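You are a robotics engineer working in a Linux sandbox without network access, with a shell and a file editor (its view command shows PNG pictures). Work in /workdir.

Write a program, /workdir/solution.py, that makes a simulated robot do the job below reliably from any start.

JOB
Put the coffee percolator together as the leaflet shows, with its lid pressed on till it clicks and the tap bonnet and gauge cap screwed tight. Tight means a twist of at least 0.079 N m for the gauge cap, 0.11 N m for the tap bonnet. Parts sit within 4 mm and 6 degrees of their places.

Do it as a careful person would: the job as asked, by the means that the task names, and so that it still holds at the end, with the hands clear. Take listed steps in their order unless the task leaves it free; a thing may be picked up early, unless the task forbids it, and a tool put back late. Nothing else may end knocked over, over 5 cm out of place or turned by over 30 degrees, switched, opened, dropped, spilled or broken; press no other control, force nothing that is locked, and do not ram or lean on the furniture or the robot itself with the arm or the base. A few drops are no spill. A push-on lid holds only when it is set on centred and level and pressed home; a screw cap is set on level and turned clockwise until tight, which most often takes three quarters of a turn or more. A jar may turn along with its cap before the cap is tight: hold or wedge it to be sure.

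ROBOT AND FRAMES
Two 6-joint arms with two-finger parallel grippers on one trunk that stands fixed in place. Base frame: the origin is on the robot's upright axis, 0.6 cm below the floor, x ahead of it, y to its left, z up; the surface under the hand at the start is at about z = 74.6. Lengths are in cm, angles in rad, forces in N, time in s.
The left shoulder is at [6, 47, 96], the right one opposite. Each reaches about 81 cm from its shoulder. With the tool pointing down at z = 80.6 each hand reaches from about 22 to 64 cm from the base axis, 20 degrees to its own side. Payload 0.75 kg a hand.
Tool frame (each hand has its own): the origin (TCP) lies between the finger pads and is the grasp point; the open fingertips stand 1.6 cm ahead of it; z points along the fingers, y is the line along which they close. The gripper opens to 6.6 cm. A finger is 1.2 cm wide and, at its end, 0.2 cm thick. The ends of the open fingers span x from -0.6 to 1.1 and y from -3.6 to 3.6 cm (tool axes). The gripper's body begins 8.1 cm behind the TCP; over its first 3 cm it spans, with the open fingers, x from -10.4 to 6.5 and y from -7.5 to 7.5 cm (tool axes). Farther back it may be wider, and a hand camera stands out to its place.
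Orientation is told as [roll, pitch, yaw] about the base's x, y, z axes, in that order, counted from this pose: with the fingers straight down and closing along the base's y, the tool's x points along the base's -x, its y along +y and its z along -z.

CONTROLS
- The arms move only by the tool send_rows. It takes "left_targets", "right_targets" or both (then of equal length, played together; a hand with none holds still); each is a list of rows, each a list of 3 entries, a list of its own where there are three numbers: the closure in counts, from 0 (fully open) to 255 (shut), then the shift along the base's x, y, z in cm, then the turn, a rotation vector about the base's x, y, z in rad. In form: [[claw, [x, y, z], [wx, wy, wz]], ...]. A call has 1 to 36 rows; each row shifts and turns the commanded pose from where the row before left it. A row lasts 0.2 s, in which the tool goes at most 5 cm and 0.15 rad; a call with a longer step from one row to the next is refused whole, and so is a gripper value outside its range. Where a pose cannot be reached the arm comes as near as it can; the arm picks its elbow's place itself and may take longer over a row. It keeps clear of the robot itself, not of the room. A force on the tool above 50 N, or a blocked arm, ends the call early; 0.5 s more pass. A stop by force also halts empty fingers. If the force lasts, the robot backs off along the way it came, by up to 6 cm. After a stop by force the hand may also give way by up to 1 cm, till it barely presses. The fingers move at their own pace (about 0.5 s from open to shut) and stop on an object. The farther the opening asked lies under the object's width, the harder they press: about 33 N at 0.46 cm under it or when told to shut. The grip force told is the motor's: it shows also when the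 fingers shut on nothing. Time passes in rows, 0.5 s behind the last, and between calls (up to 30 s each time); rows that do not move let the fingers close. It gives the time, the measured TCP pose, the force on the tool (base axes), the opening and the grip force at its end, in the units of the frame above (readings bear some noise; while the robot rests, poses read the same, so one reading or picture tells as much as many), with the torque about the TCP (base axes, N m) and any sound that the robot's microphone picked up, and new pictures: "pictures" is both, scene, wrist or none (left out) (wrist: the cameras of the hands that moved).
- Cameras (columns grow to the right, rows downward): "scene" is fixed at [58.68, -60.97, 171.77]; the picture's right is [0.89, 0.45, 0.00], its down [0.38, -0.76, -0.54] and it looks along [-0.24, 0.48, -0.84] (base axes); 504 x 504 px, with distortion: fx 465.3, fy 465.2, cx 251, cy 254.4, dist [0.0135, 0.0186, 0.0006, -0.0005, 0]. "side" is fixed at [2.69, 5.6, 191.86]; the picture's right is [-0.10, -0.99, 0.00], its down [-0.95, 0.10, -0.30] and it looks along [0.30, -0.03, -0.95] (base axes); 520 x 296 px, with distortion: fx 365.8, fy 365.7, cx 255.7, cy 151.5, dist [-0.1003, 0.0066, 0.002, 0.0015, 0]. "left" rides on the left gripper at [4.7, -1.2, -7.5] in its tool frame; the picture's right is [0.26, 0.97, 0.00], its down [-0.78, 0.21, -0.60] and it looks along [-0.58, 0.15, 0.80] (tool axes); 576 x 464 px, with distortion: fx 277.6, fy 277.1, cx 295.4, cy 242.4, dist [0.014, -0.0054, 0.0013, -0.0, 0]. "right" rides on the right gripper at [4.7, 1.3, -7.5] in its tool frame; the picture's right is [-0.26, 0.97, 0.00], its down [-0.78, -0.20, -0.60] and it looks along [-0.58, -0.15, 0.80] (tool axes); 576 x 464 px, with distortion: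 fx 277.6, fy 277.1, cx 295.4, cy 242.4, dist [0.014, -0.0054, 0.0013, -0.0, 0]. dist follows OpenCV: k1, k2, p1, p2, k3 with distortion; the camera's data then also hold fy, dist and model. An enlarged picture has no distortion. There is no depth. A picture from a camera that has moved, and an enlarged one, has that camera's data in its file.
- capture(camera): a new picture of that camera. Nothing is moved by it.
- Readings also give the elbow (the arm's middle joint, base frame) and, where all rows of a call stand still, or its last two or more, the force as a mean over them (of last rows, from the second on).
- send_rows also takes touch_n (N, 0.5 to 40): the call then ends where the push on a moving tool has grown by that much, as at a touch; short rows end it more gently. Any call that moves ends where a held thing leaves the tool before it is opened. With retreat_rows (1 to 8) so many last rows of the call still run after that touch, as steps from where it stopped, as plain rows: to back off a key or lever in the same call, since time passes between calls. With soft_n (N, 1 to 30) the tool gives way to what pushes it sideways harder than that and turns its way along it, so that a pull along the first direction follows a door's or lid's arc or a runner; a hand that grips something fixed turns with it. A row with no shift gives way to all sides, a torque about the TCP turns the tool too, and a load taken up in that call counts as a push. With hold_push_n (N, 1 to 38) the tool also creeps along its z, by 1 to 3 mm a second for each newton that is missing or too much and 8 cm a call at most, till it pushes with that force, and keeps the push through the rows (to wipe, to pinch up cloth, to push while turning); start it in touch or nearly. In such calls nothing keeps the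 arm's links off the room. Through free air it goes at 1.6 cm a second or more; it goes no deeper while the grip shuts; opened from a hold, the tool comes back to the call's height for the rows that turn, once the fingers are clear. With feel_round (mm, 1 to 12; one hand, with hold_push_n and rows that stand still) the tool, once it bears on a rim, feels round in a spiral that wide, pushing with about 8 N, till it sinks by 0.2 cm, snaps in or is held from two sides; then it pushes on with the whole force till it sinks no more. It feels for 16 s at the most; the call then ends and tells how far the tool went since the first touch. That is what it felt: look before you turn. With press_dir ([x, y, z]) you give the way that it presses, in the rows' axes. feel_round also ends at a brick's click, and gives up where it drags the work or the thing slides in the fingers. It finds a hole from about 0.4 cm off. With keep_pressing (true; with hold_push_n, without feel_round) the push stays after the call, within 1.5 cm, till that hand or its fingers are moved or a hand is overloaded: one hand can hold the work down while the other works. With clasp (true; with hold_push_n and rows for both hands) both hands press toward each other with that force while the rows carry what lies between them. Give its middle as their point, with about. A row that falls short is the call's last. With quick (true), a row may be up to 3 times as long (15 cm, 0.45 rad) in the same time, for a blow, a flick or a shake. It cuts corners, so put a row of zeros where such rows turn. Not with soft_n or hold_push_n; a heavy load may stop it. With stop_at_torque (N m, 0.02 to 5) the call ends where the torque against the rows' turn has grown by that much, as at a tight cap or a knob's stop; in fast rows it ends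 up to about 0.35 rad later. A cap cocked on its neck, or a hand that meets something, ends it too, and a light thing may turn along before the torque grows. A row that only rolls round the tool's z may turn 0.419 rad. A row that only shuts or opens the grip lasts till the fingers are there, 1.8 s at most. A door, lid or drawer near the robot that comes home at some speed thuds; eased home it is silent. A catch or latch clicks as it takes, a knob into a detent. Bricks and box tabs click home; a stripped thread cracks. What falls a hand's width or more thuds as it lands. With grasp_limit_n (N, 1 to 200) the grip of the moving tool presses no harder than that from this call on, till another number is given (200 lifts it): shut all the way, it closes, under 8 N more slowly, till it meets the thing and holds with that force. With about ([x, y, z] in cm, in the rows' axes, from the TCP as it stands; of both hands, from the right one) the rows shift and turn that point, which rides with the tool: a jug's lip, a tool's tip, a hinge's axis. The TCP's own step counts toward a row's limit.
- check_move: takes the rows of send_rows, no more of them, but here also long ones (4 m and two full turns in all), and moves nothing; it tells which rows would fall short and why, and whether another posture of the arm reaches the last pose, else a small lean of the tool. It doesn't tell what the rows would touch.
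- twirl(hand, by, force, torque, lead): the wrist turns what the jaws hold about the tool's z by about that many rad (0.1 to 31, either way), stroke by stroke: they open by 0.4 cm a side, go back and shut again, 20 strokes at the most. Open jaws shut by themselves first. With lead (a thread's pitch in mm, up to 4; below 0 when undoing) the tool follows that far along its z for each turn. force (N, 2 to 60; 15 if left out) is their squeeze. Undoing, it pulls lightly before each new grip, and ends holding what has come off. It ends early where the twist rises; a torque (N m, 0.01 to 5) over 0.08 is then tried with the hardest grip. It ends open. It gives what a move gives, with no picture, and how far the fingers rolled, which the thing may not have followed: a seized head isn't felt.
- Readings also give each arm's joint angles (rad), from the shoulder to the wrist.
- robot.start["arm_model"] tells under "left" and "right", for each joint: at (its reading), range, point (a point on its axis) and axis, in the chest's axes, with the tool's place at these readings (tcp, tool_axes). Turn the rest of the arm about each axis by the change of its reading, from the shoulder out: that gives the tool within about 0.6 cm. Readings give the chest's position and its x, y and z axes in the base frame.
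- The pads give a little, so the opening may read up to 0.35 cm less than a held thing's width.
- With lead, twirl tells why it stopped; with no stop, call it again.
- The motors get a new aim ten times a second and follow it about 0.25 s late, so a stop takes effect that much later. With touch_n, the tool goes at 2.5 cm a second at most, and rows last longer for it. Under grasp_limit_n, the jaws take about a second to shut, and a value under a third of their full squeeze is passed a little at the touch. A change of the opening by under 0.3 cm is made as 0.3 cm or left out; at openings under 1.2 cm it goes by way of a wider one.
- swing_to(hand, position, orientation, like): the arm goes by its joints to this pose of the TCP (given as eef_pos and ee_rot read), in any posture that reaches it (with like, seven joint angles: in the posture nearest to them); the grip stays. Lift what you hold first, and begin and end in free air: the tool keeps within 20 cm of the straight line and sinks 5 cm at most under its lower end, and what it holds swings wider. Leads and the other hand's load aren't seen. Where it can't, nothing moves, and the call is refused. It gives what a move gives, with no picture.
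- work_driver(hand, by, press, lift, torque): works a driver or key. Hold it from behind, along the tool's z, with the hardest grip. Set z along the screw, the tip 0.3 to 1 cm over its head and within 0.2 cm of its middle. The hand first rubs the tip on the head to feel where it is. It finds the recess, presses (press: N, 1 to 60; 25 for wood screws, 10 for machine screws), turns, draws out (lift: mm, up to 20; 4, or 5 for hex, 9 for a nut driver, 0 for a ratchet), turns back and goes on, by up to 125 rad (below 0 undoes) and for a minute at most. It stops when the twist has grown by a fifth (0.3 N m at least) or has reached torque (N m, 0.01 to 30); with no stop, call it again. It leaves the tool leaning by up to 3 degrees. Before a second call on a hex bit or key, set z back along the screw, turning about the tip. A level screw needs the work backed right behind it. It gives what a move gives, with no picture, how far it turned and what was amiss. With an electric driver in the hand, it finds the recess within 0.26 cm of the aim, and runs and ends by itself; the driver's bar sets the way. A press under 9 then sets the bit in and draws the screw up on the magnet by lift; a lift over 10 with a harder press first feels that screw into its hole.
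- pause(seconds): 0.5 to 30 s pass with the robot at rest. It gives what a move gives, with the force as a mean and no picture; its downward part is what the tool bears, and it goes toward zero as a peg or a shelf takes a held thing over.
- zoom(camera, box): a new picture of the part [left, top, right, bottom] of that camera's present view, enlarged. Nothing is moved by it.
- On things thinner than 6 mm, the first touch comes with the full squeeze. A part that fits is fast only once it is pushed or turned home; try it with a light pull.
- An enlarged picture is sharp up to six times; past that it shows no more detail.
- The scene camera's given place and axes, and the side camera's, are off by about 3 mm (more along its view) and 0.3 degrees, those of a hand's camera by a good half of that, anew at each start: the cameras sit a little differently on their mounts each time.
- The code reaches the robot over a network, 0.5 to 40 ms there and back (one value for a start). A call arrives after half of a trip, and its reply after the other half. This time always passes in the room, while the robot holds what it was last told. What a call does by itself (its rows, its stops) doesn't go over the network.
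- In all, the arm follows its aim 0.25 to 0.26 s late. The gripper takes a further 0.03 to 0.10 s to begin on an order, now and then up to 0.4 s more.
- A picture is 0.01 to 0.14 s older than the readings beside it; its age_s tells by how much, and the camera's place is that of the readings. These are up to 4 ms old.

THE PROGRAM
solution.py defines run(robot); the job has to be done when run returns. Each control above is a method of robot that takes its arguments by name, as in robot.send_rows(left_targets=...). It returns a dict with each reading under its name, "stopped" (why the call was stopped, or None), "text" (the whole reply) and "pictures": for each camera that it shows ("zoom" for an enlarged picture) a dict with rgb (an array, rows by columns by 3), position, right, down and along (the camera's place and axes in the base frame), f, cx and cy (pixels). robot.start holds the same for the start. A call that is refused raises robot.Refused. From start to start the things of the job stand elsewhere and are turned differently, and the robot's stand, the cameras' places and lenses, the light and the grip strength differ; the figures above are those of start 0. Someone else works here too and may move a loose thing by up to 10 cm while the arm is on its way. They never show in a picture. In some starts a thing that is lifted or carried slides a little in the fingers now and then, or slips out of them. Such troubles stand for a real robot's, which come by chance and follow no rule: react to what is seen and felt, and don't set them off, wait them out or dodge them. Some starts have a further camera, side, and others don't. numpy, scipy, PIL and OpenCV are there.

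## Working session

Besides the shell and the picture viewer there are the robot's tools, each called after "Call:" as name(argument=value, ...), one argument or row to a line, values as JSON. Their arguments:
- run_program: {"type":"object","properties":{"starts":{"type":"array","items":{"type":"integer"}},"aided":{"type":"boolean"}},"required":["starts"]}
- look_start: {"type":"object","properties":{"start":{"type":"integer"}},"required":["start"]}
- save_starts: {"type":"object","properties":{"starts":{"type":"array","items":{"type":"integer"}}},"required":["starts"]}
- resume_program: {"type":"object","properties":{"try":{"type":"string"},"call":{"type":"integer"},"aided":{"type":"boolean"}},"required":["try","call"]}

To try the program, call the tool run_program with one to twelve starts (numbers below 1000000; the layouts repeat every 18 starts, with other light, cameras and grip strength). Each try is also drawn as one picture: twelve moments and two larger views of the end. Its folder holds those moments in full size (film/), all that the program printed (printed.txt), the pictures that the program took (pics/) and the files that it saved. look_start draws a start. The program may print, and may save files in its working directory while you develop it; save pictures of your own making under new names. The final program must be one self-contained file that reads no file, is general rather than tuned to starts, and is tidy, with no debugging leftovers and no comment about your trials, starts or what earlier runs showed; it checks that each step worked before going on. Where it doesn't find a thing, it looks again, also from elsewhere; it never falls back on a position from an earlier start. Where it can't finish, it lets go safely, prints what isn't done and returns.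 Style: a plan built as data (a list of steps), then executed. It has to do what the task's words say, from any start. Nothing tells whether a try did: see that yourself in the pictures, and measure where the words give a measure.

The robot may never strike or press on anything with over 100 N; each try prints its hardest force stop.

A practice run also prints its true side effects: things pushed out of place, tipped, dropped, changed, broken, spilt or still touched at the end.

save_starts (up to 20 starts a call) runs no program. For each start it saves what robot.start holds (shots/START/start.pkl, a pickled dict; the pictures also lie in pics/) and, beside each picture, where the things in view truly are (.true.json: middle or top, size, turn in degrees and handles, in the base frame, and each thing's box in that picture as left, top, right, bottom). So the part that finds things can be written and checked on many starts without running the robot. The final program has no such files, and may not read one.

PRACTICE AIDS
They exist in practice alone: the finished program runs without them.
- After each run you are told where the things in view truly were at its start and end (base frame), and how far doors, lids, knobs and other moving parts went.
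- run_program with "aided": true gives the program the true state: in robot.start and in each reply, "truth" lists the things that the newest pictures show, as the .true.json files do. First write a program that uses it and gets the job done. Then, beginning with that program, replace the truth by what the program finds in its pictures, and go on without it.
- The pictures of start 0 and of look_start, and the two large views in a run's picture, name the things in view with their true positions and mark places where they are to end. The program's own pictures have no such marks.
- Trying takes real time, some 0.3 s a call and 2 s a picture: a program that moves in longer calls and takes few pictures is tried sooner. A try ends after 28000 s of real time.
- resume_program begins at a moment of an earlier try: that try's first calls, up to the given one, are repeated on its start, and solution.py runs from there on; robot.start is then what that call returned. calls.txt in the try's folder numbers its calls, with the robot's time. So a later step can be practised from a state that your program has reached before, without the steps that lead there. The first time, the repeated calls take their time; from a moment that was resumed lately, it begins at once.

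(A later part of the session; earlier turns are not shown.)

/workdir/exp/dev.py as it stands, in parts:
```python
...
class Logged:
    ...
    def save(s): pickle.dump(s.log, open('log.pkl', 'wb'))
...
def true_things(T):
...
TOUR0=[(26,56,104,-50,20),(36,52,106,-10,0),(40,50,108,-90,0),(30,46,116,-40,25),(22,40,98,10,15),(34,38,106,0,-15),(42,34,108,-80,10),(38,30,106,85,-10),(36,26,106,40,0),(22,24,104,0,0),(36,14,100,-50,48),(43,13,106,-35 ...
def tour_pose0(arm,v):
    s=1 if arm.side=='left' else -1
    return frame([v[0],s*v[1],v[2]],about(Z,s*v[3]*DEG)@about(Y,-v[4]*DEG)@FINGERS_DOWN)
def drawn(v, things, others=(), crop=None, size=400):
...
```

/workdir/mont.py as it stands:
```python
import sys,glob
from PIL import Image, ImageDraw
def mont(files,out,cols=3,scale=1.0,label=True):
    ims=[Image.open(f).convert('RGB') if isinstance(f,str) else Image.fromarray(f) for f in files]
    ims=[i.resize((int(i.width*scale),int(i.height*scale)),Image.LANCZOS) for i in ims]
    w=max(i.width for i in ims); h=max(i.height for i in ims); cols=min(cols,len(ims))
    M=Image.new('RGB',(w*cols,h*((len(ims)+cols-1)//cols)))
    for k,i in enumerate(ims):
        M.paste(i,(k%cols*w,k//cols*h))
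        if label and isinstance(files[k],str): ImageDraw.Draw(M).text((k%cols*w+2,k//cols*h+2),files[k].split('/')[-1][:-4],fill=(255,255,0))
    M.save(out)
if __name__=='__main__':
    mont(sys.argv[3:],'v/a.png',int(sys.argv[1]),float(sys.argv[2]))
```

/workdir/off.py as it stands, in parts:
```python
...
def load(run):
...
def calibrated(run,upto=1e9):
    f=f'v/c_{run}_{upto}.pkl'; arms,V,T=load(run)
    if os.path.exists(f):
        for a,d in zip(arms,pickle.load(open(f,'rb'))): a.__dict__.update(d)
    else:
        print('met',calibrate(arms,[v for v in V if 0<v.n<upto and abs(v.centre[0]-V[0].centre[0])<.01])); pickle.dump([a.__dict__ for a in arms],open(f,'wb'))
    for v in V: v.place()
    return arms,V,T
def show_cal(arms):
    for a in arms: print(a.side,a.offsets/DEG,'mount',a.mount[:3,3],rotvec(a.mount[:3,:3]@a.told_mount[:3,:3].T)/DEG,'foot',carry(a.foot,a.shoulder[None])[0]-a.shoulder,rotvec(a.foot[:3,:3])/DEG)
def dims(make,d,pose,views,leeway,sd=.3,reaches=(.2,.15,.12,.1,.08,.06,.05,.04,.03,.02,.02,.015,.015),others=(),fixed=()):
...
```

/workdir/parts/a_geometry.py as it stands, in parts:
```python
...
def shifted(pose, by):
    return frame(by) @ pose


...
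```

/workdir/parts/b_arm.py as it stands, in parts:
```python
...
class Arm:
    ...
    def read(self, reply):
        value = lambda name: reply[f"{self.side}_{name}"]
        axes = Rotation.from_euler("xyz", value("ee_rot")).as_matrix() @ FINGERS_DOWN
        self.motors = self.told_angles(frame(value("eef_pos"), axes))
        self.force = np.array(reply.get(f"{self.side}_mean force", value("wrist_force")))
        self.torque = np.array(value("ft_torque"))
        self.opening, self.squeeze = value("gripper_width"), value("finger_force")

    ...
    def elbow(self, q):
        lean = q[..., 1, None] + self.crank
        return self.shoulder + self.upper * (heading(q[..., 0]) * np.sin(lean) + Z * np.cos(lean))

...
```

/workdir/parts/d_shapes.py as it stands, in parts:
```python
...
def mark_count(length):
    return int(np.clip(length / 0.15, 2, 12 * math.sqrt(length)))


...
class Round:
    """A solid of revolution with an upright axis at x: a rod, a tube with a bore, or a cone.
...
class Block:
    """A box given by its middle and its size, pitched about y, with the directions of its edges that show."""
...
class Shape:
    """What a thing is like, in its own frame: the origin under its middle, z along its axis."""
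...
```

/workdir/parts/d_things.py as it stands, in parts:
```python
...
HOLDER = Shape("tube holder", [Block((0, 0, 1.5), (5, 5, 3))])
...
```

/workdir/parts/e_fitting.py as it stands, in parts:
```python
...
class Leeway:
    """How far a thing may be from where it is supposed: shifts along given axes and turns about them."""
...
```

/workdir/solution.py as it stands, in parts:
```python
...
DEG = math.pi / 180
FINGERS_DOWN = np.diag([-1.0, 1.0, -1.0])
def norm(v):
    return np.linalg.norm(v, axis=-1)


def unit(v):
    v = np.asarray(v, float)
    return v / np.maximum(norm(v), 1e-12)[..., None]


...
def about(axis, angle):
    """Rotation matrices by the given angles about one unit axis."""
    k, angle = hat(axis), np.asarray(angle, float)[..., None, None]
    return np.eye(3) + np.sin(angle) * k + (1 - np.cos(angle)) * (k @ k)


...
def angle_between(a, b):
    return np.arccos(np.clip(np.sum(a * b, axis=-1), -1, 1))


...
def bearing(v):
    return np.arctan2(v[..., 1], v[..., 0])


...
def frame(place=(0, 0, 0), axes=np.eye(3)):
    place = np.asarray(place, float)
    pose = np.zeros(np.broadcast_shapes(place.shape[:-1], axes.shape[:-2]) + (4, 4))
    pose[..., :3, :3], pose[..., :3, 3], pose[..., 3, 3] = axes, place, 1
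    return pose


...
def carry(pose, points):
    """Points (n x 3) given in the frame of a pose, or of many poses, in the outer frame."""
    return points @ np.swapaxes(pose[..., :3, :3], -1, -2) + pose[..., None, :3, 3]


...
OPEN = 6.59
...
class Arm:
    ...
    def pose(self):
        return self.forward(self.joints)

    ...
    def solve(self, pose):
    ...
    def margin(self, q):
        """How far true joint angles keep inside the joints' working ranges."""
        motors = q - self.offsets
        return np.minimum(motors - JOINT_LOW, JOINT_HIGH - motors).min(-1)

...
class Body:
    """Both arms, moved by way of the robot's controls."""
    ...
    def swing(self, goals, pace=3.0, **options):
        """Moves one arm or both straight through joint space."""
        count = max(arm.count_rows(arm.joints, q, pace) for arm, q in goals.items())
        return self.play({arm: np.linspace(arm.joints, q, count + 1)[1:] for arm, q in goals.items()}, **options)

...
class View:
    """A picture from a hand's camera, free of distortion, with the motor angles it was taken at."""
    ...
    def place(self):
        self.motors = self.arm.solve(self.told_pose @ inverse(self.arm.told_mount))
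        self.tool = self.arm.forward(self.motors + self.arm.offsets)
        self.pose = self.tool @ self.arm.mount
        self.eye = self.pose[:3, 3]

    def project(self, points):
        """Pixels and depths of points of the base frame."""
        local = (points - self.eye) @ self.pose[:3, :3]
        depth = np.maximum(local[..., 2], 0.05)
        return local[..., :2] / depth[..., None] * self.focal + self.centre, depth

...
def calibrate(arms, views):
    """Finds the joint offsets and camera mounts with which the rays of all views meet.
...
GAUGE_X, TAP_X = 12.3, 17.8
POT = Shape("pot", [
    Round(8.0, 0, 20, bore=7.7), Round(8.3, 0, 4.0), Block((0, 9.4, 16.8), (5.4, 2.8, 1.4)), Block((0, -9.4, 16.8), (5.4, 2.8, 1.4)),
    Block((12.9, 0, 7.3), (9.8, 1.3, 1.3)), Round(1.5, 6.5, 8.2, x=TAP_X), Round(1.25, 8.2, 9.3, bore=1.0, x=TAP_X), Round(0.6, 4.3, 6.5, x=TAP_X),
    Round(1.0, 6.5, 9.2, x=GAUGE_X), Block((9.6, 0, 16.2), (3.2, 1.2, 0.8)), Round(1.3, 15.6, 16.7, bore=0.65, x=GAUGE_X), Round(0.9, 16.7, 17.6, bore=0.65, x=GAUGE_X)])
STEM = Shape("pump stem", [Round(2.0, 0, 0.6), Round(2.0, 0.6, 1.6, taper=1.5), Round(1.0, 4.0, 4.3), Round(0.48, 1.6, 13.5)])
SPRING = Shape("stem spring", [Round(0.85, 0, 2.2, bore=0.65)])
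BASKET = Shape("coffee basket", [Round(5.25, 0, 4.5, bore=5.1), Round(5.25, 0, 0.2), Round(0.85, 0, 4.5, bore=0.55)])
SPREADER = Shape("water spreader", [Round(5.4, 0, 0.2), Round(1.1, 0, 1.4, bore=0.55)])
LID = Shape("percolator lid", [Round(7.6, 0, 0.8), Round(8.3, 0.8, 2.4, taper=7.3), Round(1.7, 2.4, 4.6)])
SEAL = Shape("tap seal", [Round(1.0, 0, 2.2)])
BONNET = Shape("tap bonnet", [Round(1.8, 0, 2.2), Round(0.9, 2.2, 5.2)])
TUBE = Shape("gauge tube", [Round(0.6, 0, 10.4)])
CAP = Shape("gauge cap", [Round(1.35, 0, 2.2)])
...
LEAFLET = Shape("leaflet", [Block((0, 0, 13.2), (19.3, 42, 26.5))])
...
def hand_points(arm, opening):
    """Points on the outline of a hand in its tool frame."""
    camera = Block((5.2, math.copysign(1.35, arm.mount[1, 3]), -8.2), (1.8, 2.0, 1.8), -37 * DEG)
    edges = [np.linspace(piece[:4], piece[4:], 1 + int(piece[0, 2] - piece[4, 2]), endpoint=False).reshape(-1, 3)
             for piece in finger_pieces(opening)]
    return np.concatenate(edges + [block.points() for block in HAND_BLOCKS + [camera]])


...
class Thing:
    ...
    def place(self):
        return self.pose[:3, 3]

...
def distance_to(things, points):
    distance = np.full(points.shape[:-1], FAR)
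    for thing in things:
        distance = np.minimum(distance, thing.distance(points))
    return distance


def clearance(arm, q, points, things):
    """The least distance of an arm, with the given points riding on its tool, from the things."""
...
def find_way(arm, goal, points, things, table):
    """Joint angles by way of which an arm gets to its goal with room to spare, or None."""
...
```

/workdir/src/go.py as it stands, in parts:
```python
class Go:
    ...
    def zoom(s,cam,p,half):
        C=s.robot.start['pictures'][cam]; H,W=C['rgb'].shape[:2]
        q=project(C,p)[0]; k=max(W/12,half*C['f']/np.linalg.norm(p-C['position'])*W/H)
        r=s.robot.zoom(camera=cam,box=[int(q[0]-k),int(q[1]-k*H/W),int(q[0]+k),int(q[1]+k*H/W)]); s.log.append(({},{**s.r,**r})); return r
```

```bash
cd /workdir && cat > exp/e6.py <<'E'
def run(robot):
    robot=Logged(robot)
    try: go(robot)
    finally: robot.save()
def go(robot):
    B=Body(robot); L,R=B.arms; V=[]
    B.swing({a:a.solve(tour_pose0(a,(26,36,108,0,0))) for a in B.arms})
    for a,b in zip(TOUR0,TOUR0[::-1]):
        r=B.swing({L:L.solve(tour_pose0(L,a)),R:R.solve(tour_pose0(R,b))},rest=3,pictures='wrist'); V+=[View(x,r['pictures'][x.side]) for x in B.arms]
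    calibrate(B.arms,V)
    park={a:a.solve(tour_pose0(a,(24,50,108,0,0))) for a in B.arms}; B.swing(park)
    W=true_things({t['name']:t for t in robot.start['truth']}); table=W[POT].place[2]+.4
    for t in W.values(): t.pose[2,3]+=.4
    things=list(W.values())+[Thing(LEAFLET,frame([x,y,table])) for x,y in((64.5,33.4),(66,-40.6))]
    P=W[POT].pose; at=lambda x,z:carry(P,np.array([[x,0,z]]))[0]; usual=(82,60,40,15)
    jobs=[(L,W[STEM].middle,7.5,(85,50)),(L,W[STEM].place+2.5*Z,3,(80,55,30)),(L,W[STEM].place+13*Z,1.5,(85,55,20)),(L,W[BASKET].middle,6,usual),(L,W[SPREADER].middle,5.5,usual)]
    jobs+=[(R,at(TAP_X,7),3,(88,65,40,20,5)),(R,at(GAUGE_X,8),2,(85,55,30,15)),(R,at(GAUGE_X-1,17),3,(88,60,35,10)),(R,at(0,12),12,(80,60)),(R,at(0,20),9,(45,25,5)),(R,at(0,5),3,(0,12,20,21))]
    jobs+=[(R,W[s].middle,k,usual) for s,k in((SPRING,2),(LID,8),(SEAL,2),(TUBE,5.5),(CAP,2))]+[(R,W[BONNET].middle,3.3,(80,75,60,50,30,5))]
    for a,p,half,wants in jobs:
        if a is R and norm(L.joints-park[L])>.2:
            for q in find_way(L,park[L],hand_points(L,OPEN),things,table): B.swing({L:q})
        pts=hand_points(a,OPEN); seen=[]
        az,le,sp,d=[x.ravel() for x in np.meshgrid(np.arange(0,360,15)*DEG,np.arange(0,70,10)*DEG,np.array([0,90,180,270])*DEG,[4,8,14,20])]
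        A=about(Z,az)@about(Y,-le)@about(Z,sp)@FINGERS_DOWN; T=frame(p-A[...,2]*d[:,None],A); q=a.solve(T); ok=(a.margin(q)>0)&(d>=half)
        T,q,d=T[ok],q[ok],d[ok]; ok=(clearance(a,q,pts,things)>2)&(carry(T,pts)[...,2].min(1)>table+2); T,q,d=T[ok],q[ok],d[ok]; eye=(T@a.mount)[:,:3,3]
        hid=distance_to(things,np.linspace(eye,p+unit(eye-p)*max(half*1.2,3),20)).min(0)<.8
        for want in wants:
            cost=np.abs(angle_between(unit(eye-p),Z)/DEG-want)+d*.5+norm(q-a.joints)+100*hid+sum(10*np.maximum(np.cos(bearing(eye-p)-s),0) for s in seen)
            way=find_way(a,q[cost.argmin()],pts,things,table); seen.append(bearing(eye[cost.argmin()]-p))
            if way is None: continue
            for k,x in enumerate(way): r=B.swing({a:x},rest=3,pictures='wrist' if k==len(way)-1 else 'none')
            v=View(a,r['pictures'][a.side]); c,z=v.project(p); k=max(39,half*v.focal[0]/z*1.25)
            robot.zoom(camera=a.side,box=np.clip([c[0]-k*1.24,c[1]-k,c[0]+k*1.24,c[1]+k],0,[575,463,575,463]).astype(int).tolist())
        print(p,robot.n)
E
cat parts/*.py exp/dev.py exp/e6.py > solution.py
```

```text
(no output)
```

Call:
run_program(
  starts=[8],
  aided=true,
)

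```text
start 8: the program ran to its end; ended at 605 s after 230 calls; force stops 0; side effects: none; picture: runs/013_start8/film.png
truly, at the start (base frame, cm): percolator pot middle [54.6, -4.9, 84.6], turned -91.0 degrees; pump stem middle [35.2, 14.4, 81.3], turned -39.0 degrees; stem spring middle [33.7, -6.0, 75.7], turned -68.0 degrees; coffee basket middle [47.0, 16.1, 76.8], turned -69.0 degrees; water spreader middle [38.5, 34.0, 75.3], turned -131.0 degrees; gauge tube middle [44.9, -46.3, 80.3], turned -73.0 degrees; tap seal middle [38.8, -42.7, 75.7], turned -91.0 degrees; percolator lid middle [45.0, -26.9, 76.9], turned 89.0 degrees; gauge cap middle [30.7, -24.9, 75.7], turned -88.0 degrees; tap bonnet middle [36.7, -53.6, 76.4], turned -19.0 degrees; tube holder middle [44.9, -46.3, 76.1], turned -73.0 degrees; leaflet middle [64.5, 33.4, 87.8], turned -88.0 degrees
truly, at the end (base frame, cm): percolator pot middle [54.6, -4.9, 84.6], turned -91.0 degrees; pump stem middle [35.2, 14.4, 81.3], turned -39.0 degrees; stem spring middle [33.7, -6.0, 75.7], turned -68.0 degrees; coffee basket middle [47.0, 16.1, 76.8], turned -69.0 degrees; water spreader middle [38.5, 34.0, 75.3], turned -131.0 degrees; gauge tube middle [44.9, -46.3, 80.3], turned -73.0 degrees; tap seal middle [38.8, -42.7, 75.7], turned -91.0 degrees; percolator lid middle [45.0, -26.9, 76.9], turned 89.0 degrees; gauge cap middle [30.7, -24.9, 75.7], turned -88.0 degrees; tap bonnet middle [36.7, -53.6, 76.4], turned -19.0 degrees; tube holder middle [44.9, -46.3, 76.1], turned -73.0 degrees; leaflet middle [66.0, -40.6, 87.8], turned 92.0 degrees; stand mixer plug middle [37.9, 89.6, 99.6], turned 92.0 degrees; stand mixer cord middle [43.0, 86.9, 93.3]
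truly, parts that move: stand mixer head turns from 0 (shut) to 50 (open) degrees: -0 at the start, -0 to -0 on the way, -0 at the end
[35.2 14.4 81.7] 22
[35.2  14.4  77.45] 36
[35.2  14.4  87.95] 48
[47.  16.1 77.2] 59
   #62 send_rows the left forearm leant on something, up to 18 N / stopped in row 10 (left hand): the arm was blocked; the commanded pose is now the measured one
[38.5 34.  75.7] 73
[42.15 -4.68 82.  ] 92
[47.65 -4.78 83.  ] 106
[48.65 -4.8  92.  ] 120
[59.95 -4.99 87.  ] 127
[59.95 -4.99 95.  ] 136
[59.95 -4.99 80.  ] 144
[33.7 -6.  76.1] 157
[ 45.  -26.9  77.3] 169
[ 38.8 -42.7  76.1] 184
[ 44.9 -46.3  80.7] 199
[ 30.7 -24.9  76.1] 211
[ 36.7 -53.6  76.8] 230
```

```bash
cd /workdir && cat > t1.py <<'E'
from off import *
arms,V,T=calibrated('013_start8'); show_cal(arms)
L=pickle.load(open('runs/013_start8/log.pkl','rb')); a=arms[0]
for n in (61,62,63):
    a.read(L[n][2]); P=a.pose; print(n,a.joints,'tcp',P[:3,3],'z',P[:3,2],'wrist',P[:3,3]-20*P[:3,2],'elbow',a.elbow(a.joints))
print(T['leafletL'],T['leafletR'],T['tap bonnet'])
Zm=[v for v in V if abs(v.centre[0]-V[0].centre[0])>.01]
mont([v.rgb for v in Zm if 211<v.n or 136<v.n<=144 or 157<v.n<=163],'v/a.png',4,.65)
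E
python3 t1.py
```

```text
met 3610
left [-0.17  0.01  0.15 -0.97 -0.97  0.58] mount [ 4.49 -1.13 -7.3 ] [ 0.01 -0.03  0.01] foot [-0.01  0.12 -0.01] [-0.06 -0.25 -0.01]
right [-0.54 -0.3  -0.17  0.58  1.92  2.89] mount [ 4.85  1.25 -7.57] [-0.12  0.11  0.01] foot [ 0.01 -0.12  0.01] [ 0.07  0.25 -0.02]
61 [-0.2   0.41  1.77 -0.43  1.36  2.25] tcp [38.91 32.09 87.07] z [-0.41 -0.34 -0.85] wrist [ 47.09  38.82 104.04] elbow [ 23.09  43.55 121.12]
62 [ 0.22  0.69  1.88 -0.83  1.37  2.62] tcp [39.6  39.66 79.92] z [-0.28 -0.8  -0.53] wrist [45.12 55.75 90.45] elbow [ 29.08  52.09 115.41]Traceback (most recent call last):
  File "/workdir/t1.py", line 5, in <module>
    a.read(L[n][2]); P=a.pose; print(n,a.joints,'tcp',P[:3,3],'z',P[:3,2],'wrist',P[:3,3]-20*P[:3,2],'elbow',a.elbow(a.joints))
    ~~~~~~^^^^^^^^^
  File "/workdir/parts/b_arm.py", line 36, in read
    axes = Rotation.from_euler("xyz", value("ee_rot")).as_matrix() @ FINGERS_DOWN
                                      ~~~~~^^^^^^^^^^
  File "/workdir/parts/b_arm.py", line 35, in <lambda>
    value = lambda name: reply[f"{self.side}_{name}"]
                         ~~~~~^^^^^^^^^^^^^^^^^^^^^^^
KeyError: 'left_ee_rot'
```

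View /workdir/v/a.png

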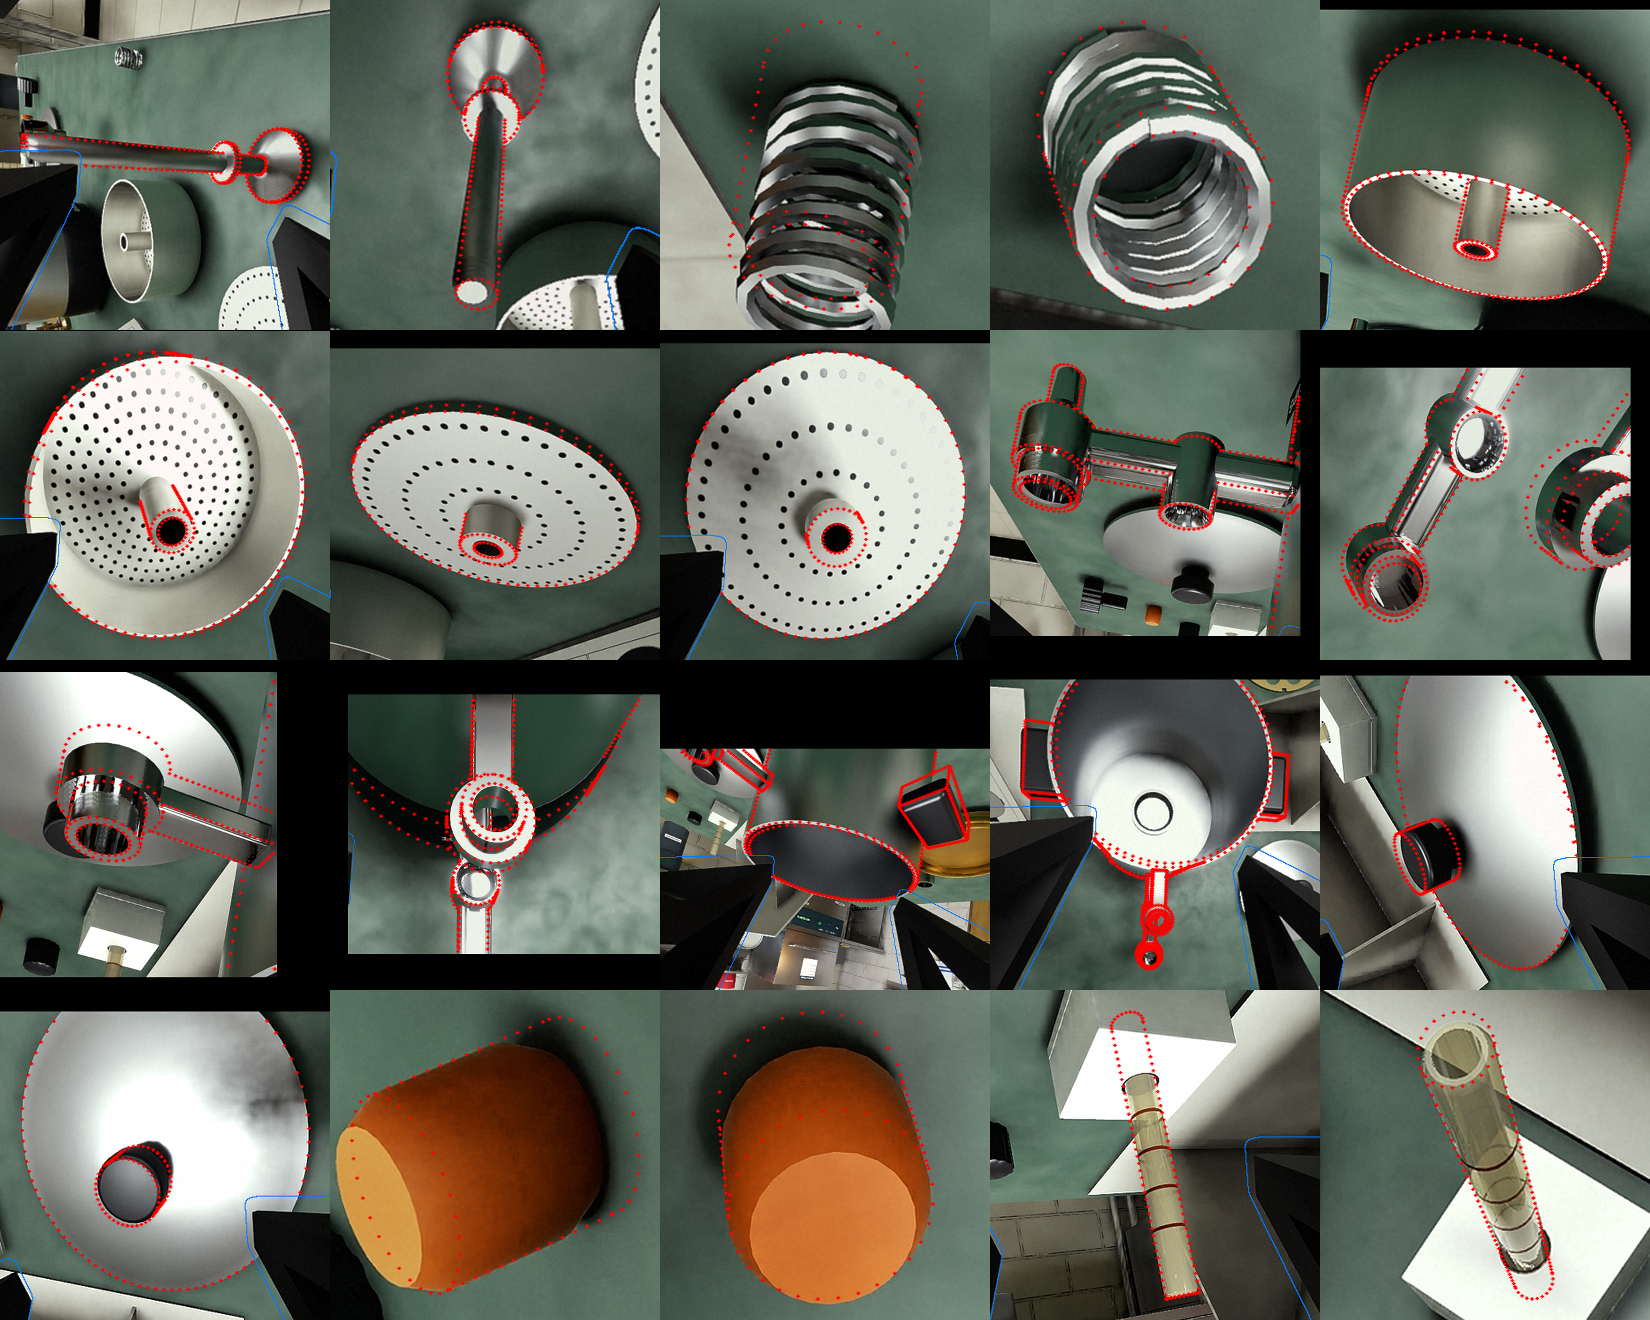

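```bash
cd /workdir && sed -i '1a import os\nif os.path.exists("v/a.png"): os.remove("v/a.png")' off.py && cat > t1.py <<'E'
from off import *
arms,V,T=calibrated('012_start8')
print(T['leafletL'],T['leafletR'],T['tap bonnet'],sep='\n')
S=pickle.load(open('shots/8/start.pkl','rb'))
ims=[v.rgb for v in V if (v.arm.side,v.n) in [('left',9),('left',10),('left',21),('right',8),('right',21)]]+[S['pictures']['scene']['rgb']]
mont(ims,'v/a.png',3,.75)
E
python3 t1.py
```

```text
met 2269
{'name': 'leaflet', 'centre': [64.5, 33.4, 87.8], 'size': [42.0, 19.3, 26.5], 'yaw': -88.0, 'tilt': 0, 'foot_top_z': [74.6, 101.1]}
{'name': 'leaflet', 'centre': [66.0, -40.6, 87.8], 'size': [42.0, 19.3, 26.5], 'yaw': 92.0, 'tilt': 0, 'foot_top_z': [74.6, 101.1]}
{'name': 'tap bonnet', 'centre': [36.7, -53.6, 76.4], 'size': [3.6, 3.6, 5.2], 'yaw': -19.0, 'tilt': 90, 'foot_top_z': [74.6, 78.2]}
```

View /workdir/v/a.png

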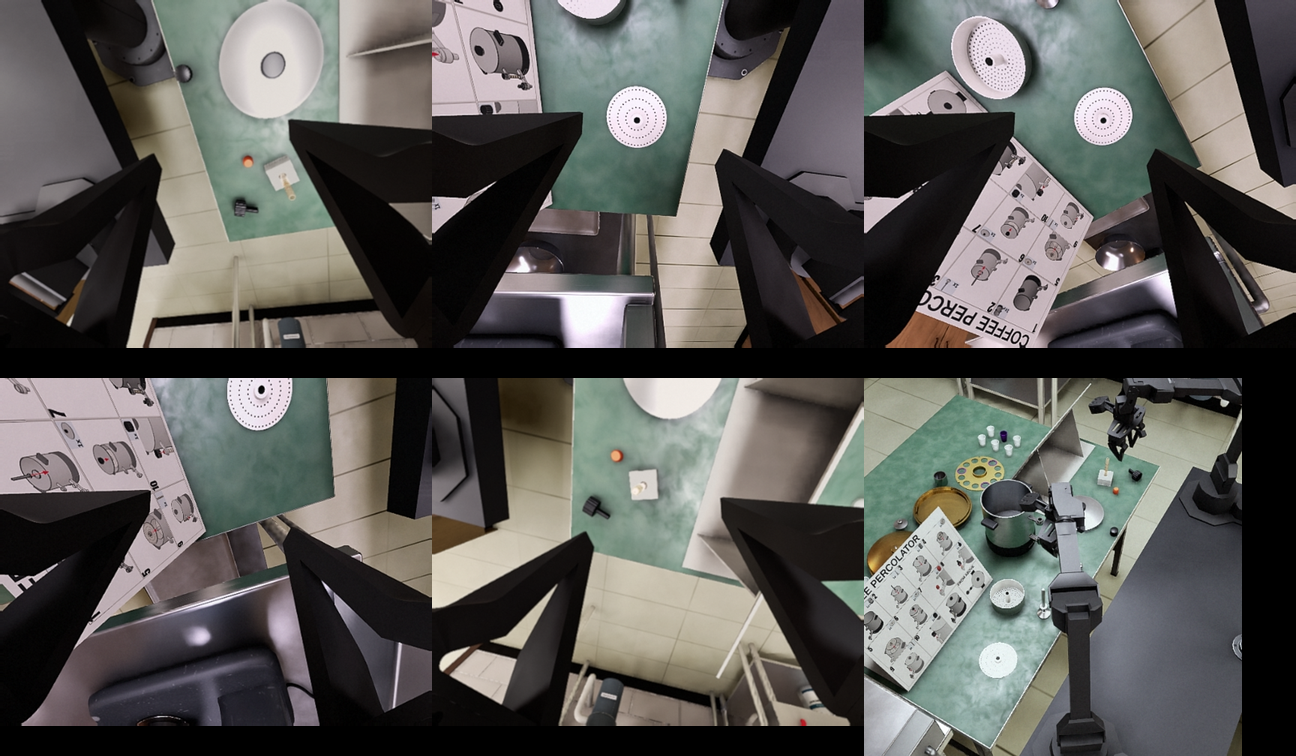

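```bash
cd /workdir && cat > t1.py <<'E'
from off import *
arms,V,T=calibrated('013_start8')
Zm=[v for v in V if abs(v.centre[0]-V[0].centre[0])>.01]
print([v.n for v in Zm])
mont([v.rgb for v in Zm if 211<v.n or 136<v.n<=144 or 157<v.n<=165][:12],'v/a.png',4,.62)
E
python3 t1.py
```

```text
[18, 22, 27, 31, 36, 41, 46, 48, 51, 55, 57, 59, 63, 67, 70, 73, 77, 82, 85, 89, 92, 96, 100, 103, 106, 110, 114, 117, 120, 123, 127, 131, 134, 136, 138, 140, 142, 144, 147, 150, 153, 157, 161, 164, 167, 169, 173, 178, 181, 184, 188, 192, 196, 199, 202, 205, 208, 211, 215, 220, 222, 225, 227, 230]
```

View /workdir/v/a.png

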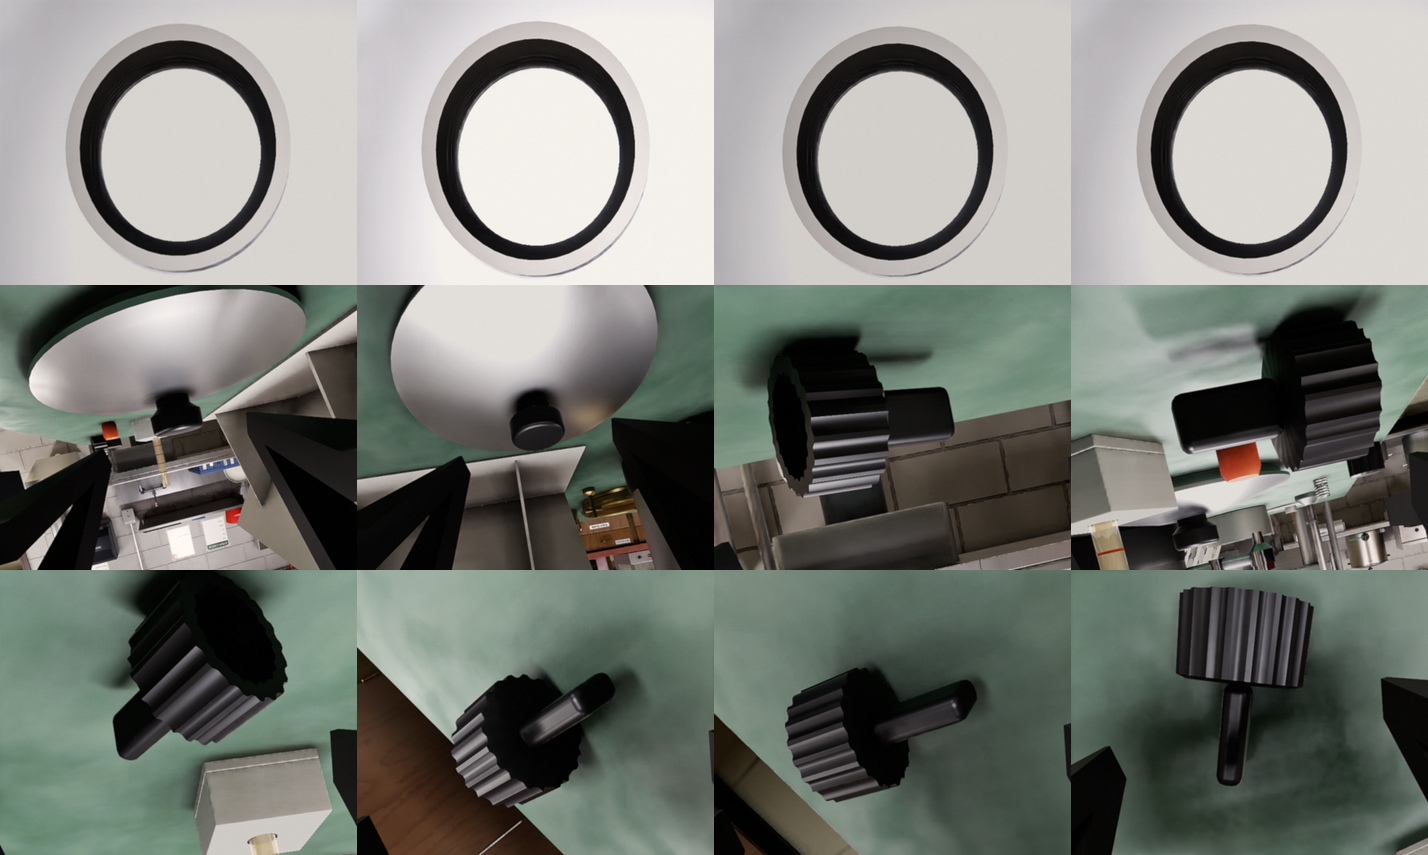

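```bash
cd /workdir && sed -i 's/12 \* math.sqrt(length)/12 * math.sqrt(abs(length))/' parts/d_shapes.py && cat > t1.py <<'E'
from off import *
arms,V,T=calibrated('013_start8')
W=true_things(T); Zm=[v for v in V if abs(v.centre[0]-V[0].centre[0])>.01]
ims=[]
def go(sh,ns,make,show=(0,2),pose=None,turn=0,**d):
    vs=[v for v in Zm if ns[0]<v.n<=ns[1]]; t=Thing(Shape('x',make(**d)),shifted(W[sh].pose if pose is None else pose,(0,0,.25))); lw=Leeway((.25,.25,.2),(0,0,turn))
    oth=[W[HOLDER]]*(sh is TUBE)+[W[POT]]*(sh is not POT); print(sh.name,W[sh].place,end=' ')
    t=dims(make,d,fit(t,vs,lw,oth).thing.pose,vs,lw,others=oth,reaches=(.12,.1,.08,.08,.06,.05,.04,.03,.02,.02,.02,.02))
    ims.extend(drawn(vs[k],[t],oth,crop=1.1,size=380) for k in show)
if len(sys.argv)<2:
  go(STEM,(0,48),lambda R,a,b,rb,rc,c0,c1,r,h,rt:[Round(R,0,a),Round(R,a,b,taper=R-rb),Round(rc,c0,c1),Round(r,b,h),Round(r,h,13.5,taper=r-rt)],show=(2,5),R=2,a=.5,b=1.5,rb=.5,rc=1.05,c0=4,c1=4.3,r=.48,h=13.1,rt=.3)
  go(SPRING,(144,157),lambda R,r:[Round(R,0,2.2,bore=r)],R=.82,r=.67)
  go(BASKET,(48,59),lambda R,Rb,r,f,t,b,h:[Round(Rb,0,4.5,bore=r,taper=Rb-R),Round(t,0,h,bore=b),Round(5.05,0,f,edges='')],show=(0,),R=5.2,Rb=5.2,r=5.0,f=.2,t=.8,b=.55,h=4.5)
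  go(SPREADER,(63,73),lambda R,a,t,b:[Round(R,0,a),Round(t,a,1.4,bore=b)],show=(0,),R=5.4,a=.3,t=1.1,b=.55)
  go(LID,(157,169),lambda R,a,b,k,k0,n,n0,kt,k1,s:[Round(s,0,a),Round(R,a,b),Round(R,b,n0,taper=R-n,edges='s'),Round(n,n0,k0),Round(k,k0,k1,edges='bs'),Round(k,k1,4.6,taper=k-kt,edges='t')],show=(0,1),s=7.6,R=8.3,a=.6,b=1,k=1.7,k0=3.2,n=.9,n0=2.2,kt=1.5,k1=4.4)
  go(SEAL,(169,184),lambda R,rb,a,b,rt:[Round(rb,0,a,taper=rb-R),Round(R,a,b,edges='s'),Round(R,b,2.2,taper=R-rt,edges='ts')],R=1,rb=.75,a=.5,b=1.85,rt=.75)
  go(TUBE,(184,199),lambda R,r:[Round(R,0,10.4,bore=r)],R=.6,r=.4)
  go(CAP,(199,211),lambda R,h:[Round(R,0,h)],R=1.35,h=2.1)
  go(BONNET,(211,230),lambda R,r,h,w,t,H:[Round(R,0,h,bore=r,edges='tbsj'),Round(R,1.5,h,edges=''),Block((0,0,(h+H)/2),(w,t,H-h))],show=(1,5),turn=.05,R=1.8,r=1.3,h=2.2,w=1.5,t=.8,H=5.2)
else:
  go(POT,(73,144),lambda R,r,Rb,hb,gx,tx,bw,bh,bz,tR,t0,t1,nR,nb,n1,sR,sr,s0,gR,g0,g1,gb,uw,uh,uz,uR,u0,u1,ub,kR,k1,wR,wb,w0,w1,hx,hy,hz,hh:
   [Round(R,hb,20,bore=r),Round(Rb,0,hb),Round(wR,w0,w1,bore=wb,edges='tij'),Block((0,(8+hy)/2,hz),(hx,hy-8,hh)),Block((0,-(8+hy)/2,hz),(hx,hy-8,hh)),
    Block((12.9,0,bz),(9.8,bw,bh)),Round(tR,t0,t1,x=tx),Round(nR,t1,n1,bore=nb,x=tx),Round(sr,s0,t0,taper=sr-sR,x=tx),Round(gR,g0,g1,bore=gb,x=gx),
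    Block((9.6,0,uz),(3.2,uw,uh)),Round(uR,u0,u1,bore=ub,x=gx,edges='tbs'),Round(kR,u1,k1,bore=ub,x=gx)],turn=.02,show=(0,1,3,4,5,7,9,10,12,13,16,18),
    R=8,r=7.75,Rb=8.3,hb=4,gx=12.3,tx=17.8,bw=1.3,bh=1.3,bz=7.3,tR=1.45,t0=6.5,t1=8.3,nR=1.2,nb=1.0,n1=9.3,sR=.65,sr=.5,s0=4.3,gR=1,g0=6.5,g1=9.2,gb=.8,uw=1.2,uh=.6,uz=16.4,uR=1.2,u0=16,u1=16.8,ub=.63,kR=.9,k1=17.7,wR=2.5,wb=2.1,w0=4,w1=5.2,hx=5,hy=10.8,hz=16.8,hh=1.4)
mont(ims,'v/a.png',4)
E
python3 t1.py
```

```text
pump stem [35.2  14.4  74.55] share 0.39 [35.22 14.16 74.62] R=1.995 a=0.702 b=1.705 rb=0.490 rc=1.044 c0=4.194 c1=4.501 r=0.489 h=13.204 rt=0.340
stem spring [33.7 -6.  74.6] share 0.29 [33.55 -6.13 74.57] R=0.791 r=0.676
coffee basket [47.   16.1  74.55] share 0.48 [47.04 15.84 74.66] R=5.195 Rb=5.192 r=5.028 f=0.200? t=0.800 b=0.557 h=4.495
water spreader [38.5 34.  74.6] share 0.47 [38.69 33.77 74.62] R=5.394 a=0.307 t=1.100 b=0.559
percolator lid [ 45.  -26.9  74.6] share 0.38 [ 44.61 -27.16  74.65] s=7.428 R=8.261 a=0.591 b=1.061 k=1.738 k0=3.307 n=1.140 n0=2.254 kt=1.637 k1=4.400?
tap seal [ 38.8 -42.7  74.6] share 0.54 [ 38.31 -42.97  74.65] R=0.990 rb=0.802 a=0.359 b=1.775 rt=0.797
gauge tube [ 44.9 -46.3  75.1] share 0.22 [ 44.46 -46.63  75.16] R=0.579 r=0.388
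gauge cap [ 30.7 -24.9  74.6] share 0.35 [ 30.42 -25.03  74.64] R=1.379 h=2.071
tap bonnet [ 34.24 -52.75  76.4 ] share 0.26 [ 33.66 -53.02  76.44] R=1.841 r=1.356 h=2.100 w=1.433 t=0.725 H=5.056
```

View /workdir/v/a.png

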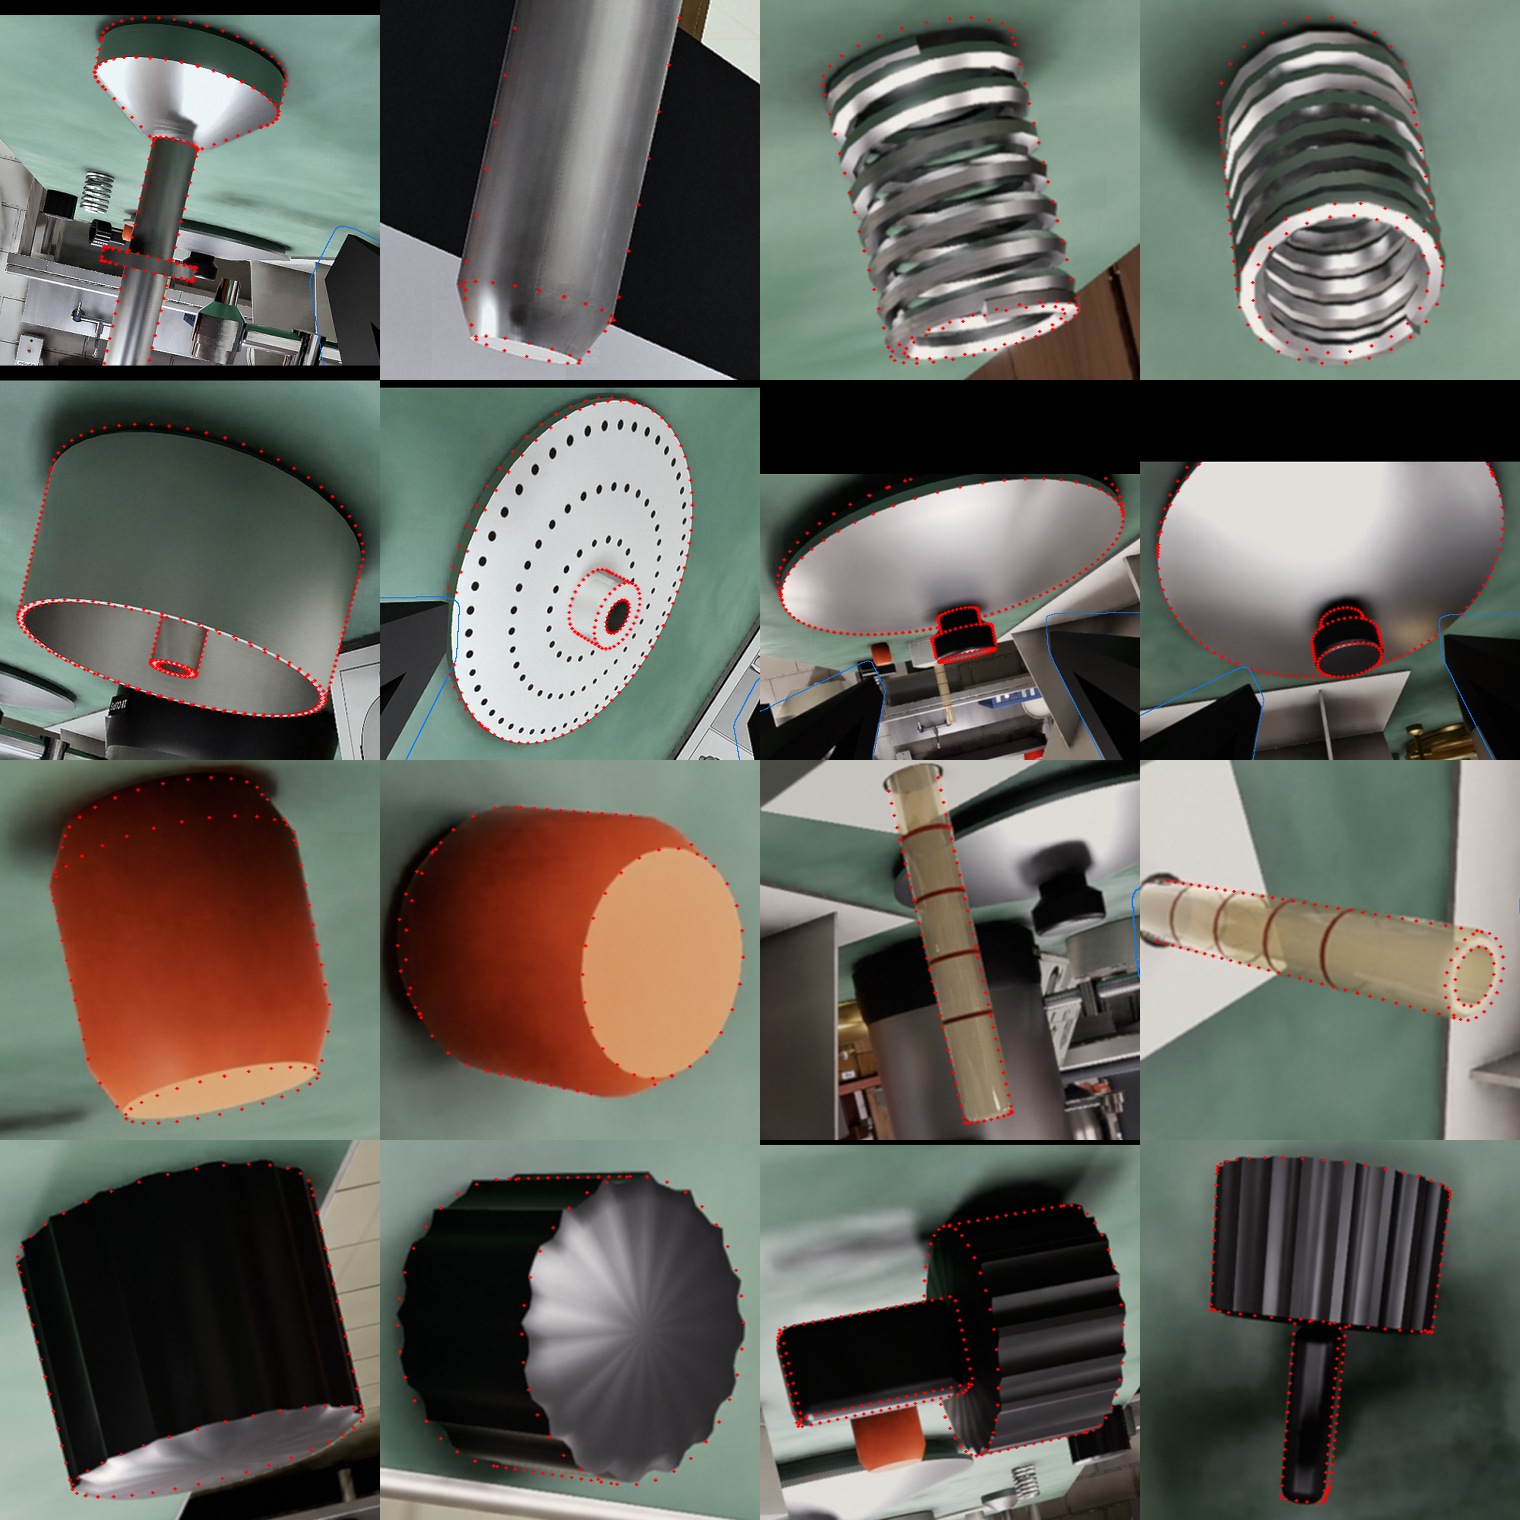

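```bash
cd /workdir && python3 t1.py pot
```

```text
pot [59.95 -4.99 74.6 ] Traceback (most recent call last):
  File "/workdir/t1.py", line 21, in <module>
    go(POT,(73,144),lambda R,r,Rb,hb,gx,tx,bw,bh,bz,tR,t0,t1,nR,nb,n1,sR,sr,s0,gR,g0,g1,gb,uw,uh,uz,uR,u0,u1,ub,kR,k1,wR,wb,w0,w1,hx,hy,hz,hh:
    ~~^^^^^^^^^^^^^^^^^^^^^^^^^^^^^^^^^^^^^^^^^^^^^^^^^^^^^^^^^^^^^^^^^^^^^^^^^^^^^^^^^^^^^^^^^^^^^^^^^^^^^^^^^^^^^^^^^^^^^^^^^^^^^^^^^^^^^^^^
     [Round(R,hb,20,bore=r),Round(Rb,0,hb),Round(wR,w0,w1,bore=wb,edges='tij'),Block((0,(8+hy)/2,hz),(hx,hy-8,hh)),Block((0,-(8+hy)/2,hz),(hx,hy-8,hh)),
     ^^^^^^^^^^^^^^^^^^^^^^^^^^^^^^^^^^^^^^^^^^^^^^^^^^^^^^^^^^^^^^^^^^^^^^^^^^^^^^^^^^^^^^^^^^^^^^^^^^^^^^^^^^^^^^^^^^^^^^^^^^^^^^^^^^^^^^^^^^^^^^^^^^^
      Block((12.9,0,bz),(9.8,bw,bh)),Round(tR,t0,t1,x=tx),Round(nR,t1,n1,bore=nb,x=tx),Round(sr,s0,t0,taper=sr-sR,x=tx),Round(gR,g0,g1,bore=gb,x=gx),
      ^^^^^^^^^^^^^^^^^^^^^^^^^^^^^^^^^^^^^^^^^^^^^^^^^^^^^^^^^^^^^^^^^^^^^^^^^^^^^^^^^^^^^^^^^^^^^^^^^^^^^^^^^^^^^^^^^^^^^^^^^^^^^^^^^^^^^^^^^^^^^^^
      Block((9.6,0,uz),(3.2,uw,uh)),Round(uR,u0,u1,bore=ub,x=gx,edges='tbs'),Round(kR,u1,k1,bore=ub,x=gx)],turn=.02,show=(0,1,3,4,5,7,9,10,12,13,16,18),
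      ^^^^^^^^^^^^^^^^^^^^^^^^^^^^^^^^^^^^^^^^^^^^^^^^^^^^^^^^^^^^^^^^^^^^^^^^^^^^^^^^^^^^^^^^^^^^^^^^^^^^^^^^^^^^^^^^^^^^^^^^^^^^^^^^^^^^^^^^^^^^^^^^^^
      R=8,r=7.75,Rb=8.3,hb=4,gx=12.3,tx=17.8,bw=1.3,bh=1.3,bz=7.3,tR=1.45,t0=6.5,t1=8.3,nR=1.2,nb=1.0,n1=9.3,sR=.65,sr=.5,s0=4.3,gR=1,g0=6.5,g1=9.2,gb=.8,uw=1.2,uh=.6,uz=16.4,uR=1.2,u0=16,u1=16.8,ub=.63,kR=.9,k1=17.7,wR=2.5,wb=2.1,w0=4,w1=5.2,hx=5,hy=10.8,hz=16.8,hh=1.4)
      ^^^^^^^^^^^^^^^^^^^^^^^^^^^^^^^^^^^^^^^^^^^^^^^^^^^^^^^^^^^^^^^^^^^^^^^^^^^^^^^^^^^^^^^^^^^^^^^^^^^^^^^^^^^^^^^^^^^^^^^^^^^^^^^^^^^^^^^^^^^^^^^^^^^^^^^^^^^^^^^^^^^^^^^^^^^^^^^^^^^^^^^^^^^^^^^^^^^^^^^^^^^^^^^^^^^^^^^^^^^^^^^^^^^^^^^^^^^^^^^^^^^^^^^^^^^^^^^^^^^^^^^^^
  File "/workdir/t1.py", line 8, in go
    t=dims(make,d,fit(t,vs,lw,oth).thing.pose,vs,lw,others=oth,reaches=(.12,.1,.08,.08,.06,.05,.04,.03,.02,.02,.02,.02))
  File "/workdir/off.py", line 32, in dims
    w=max(reach*s.scale,.8); o,cl=s.nearest_edges(w); fl=[(s.view.project(th({**d,k:d[k]+1e-3},pose).outline(s.view.eye)[0][s.seen])[0]-s.pixels)*1e3*sd for k in keys]
                                                                          ~~~~~~~~~~~~~~~~~~~~~~~~~~~~~~~~~~~~~~~~~~~~~~~~~^^^^^^^^
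IndexError: boolean index did not match indexed array along axis 0; size of axis is 3400 but size of corresponding boolean axis is 3320
```

View /workdir/v/a.png

```text
The path /workdir/v/a.png does not exist. Please provide a valid path.
```

```bash
cd /workdir && sed -i "s/taper=sr-sR,x=tx)/taper=sr-sR,x=tx,edges='b')/" t1.py && python3 t1.py pot 2>&1 | tail -3 | cut -c1-900
```

```text
    w=max(reach*s.scale,.8); o,cl=s.nearest_edges(w); fl=[(s.view.project(th({**d,k:d[k]+1e-3},pose).outline(s.view.eye)[0][s.seen])[0]-s.pixels)*1e3*sd for k in keys]
                                                                          ~~~~~~~~~~~~~~~~~~~~~~~~~~~~~~~~~~~~~~~~~~~~~~~~~^^^^^^^^
IndexError: boolean index did not match indexed array along axis 0; size of axis is 3280 but size of corresponding boolean axis is 3360
```

View /workdir/v/a.png

```text
The path /workdir/v/a.png does not exist. Please provide a valid path.
```

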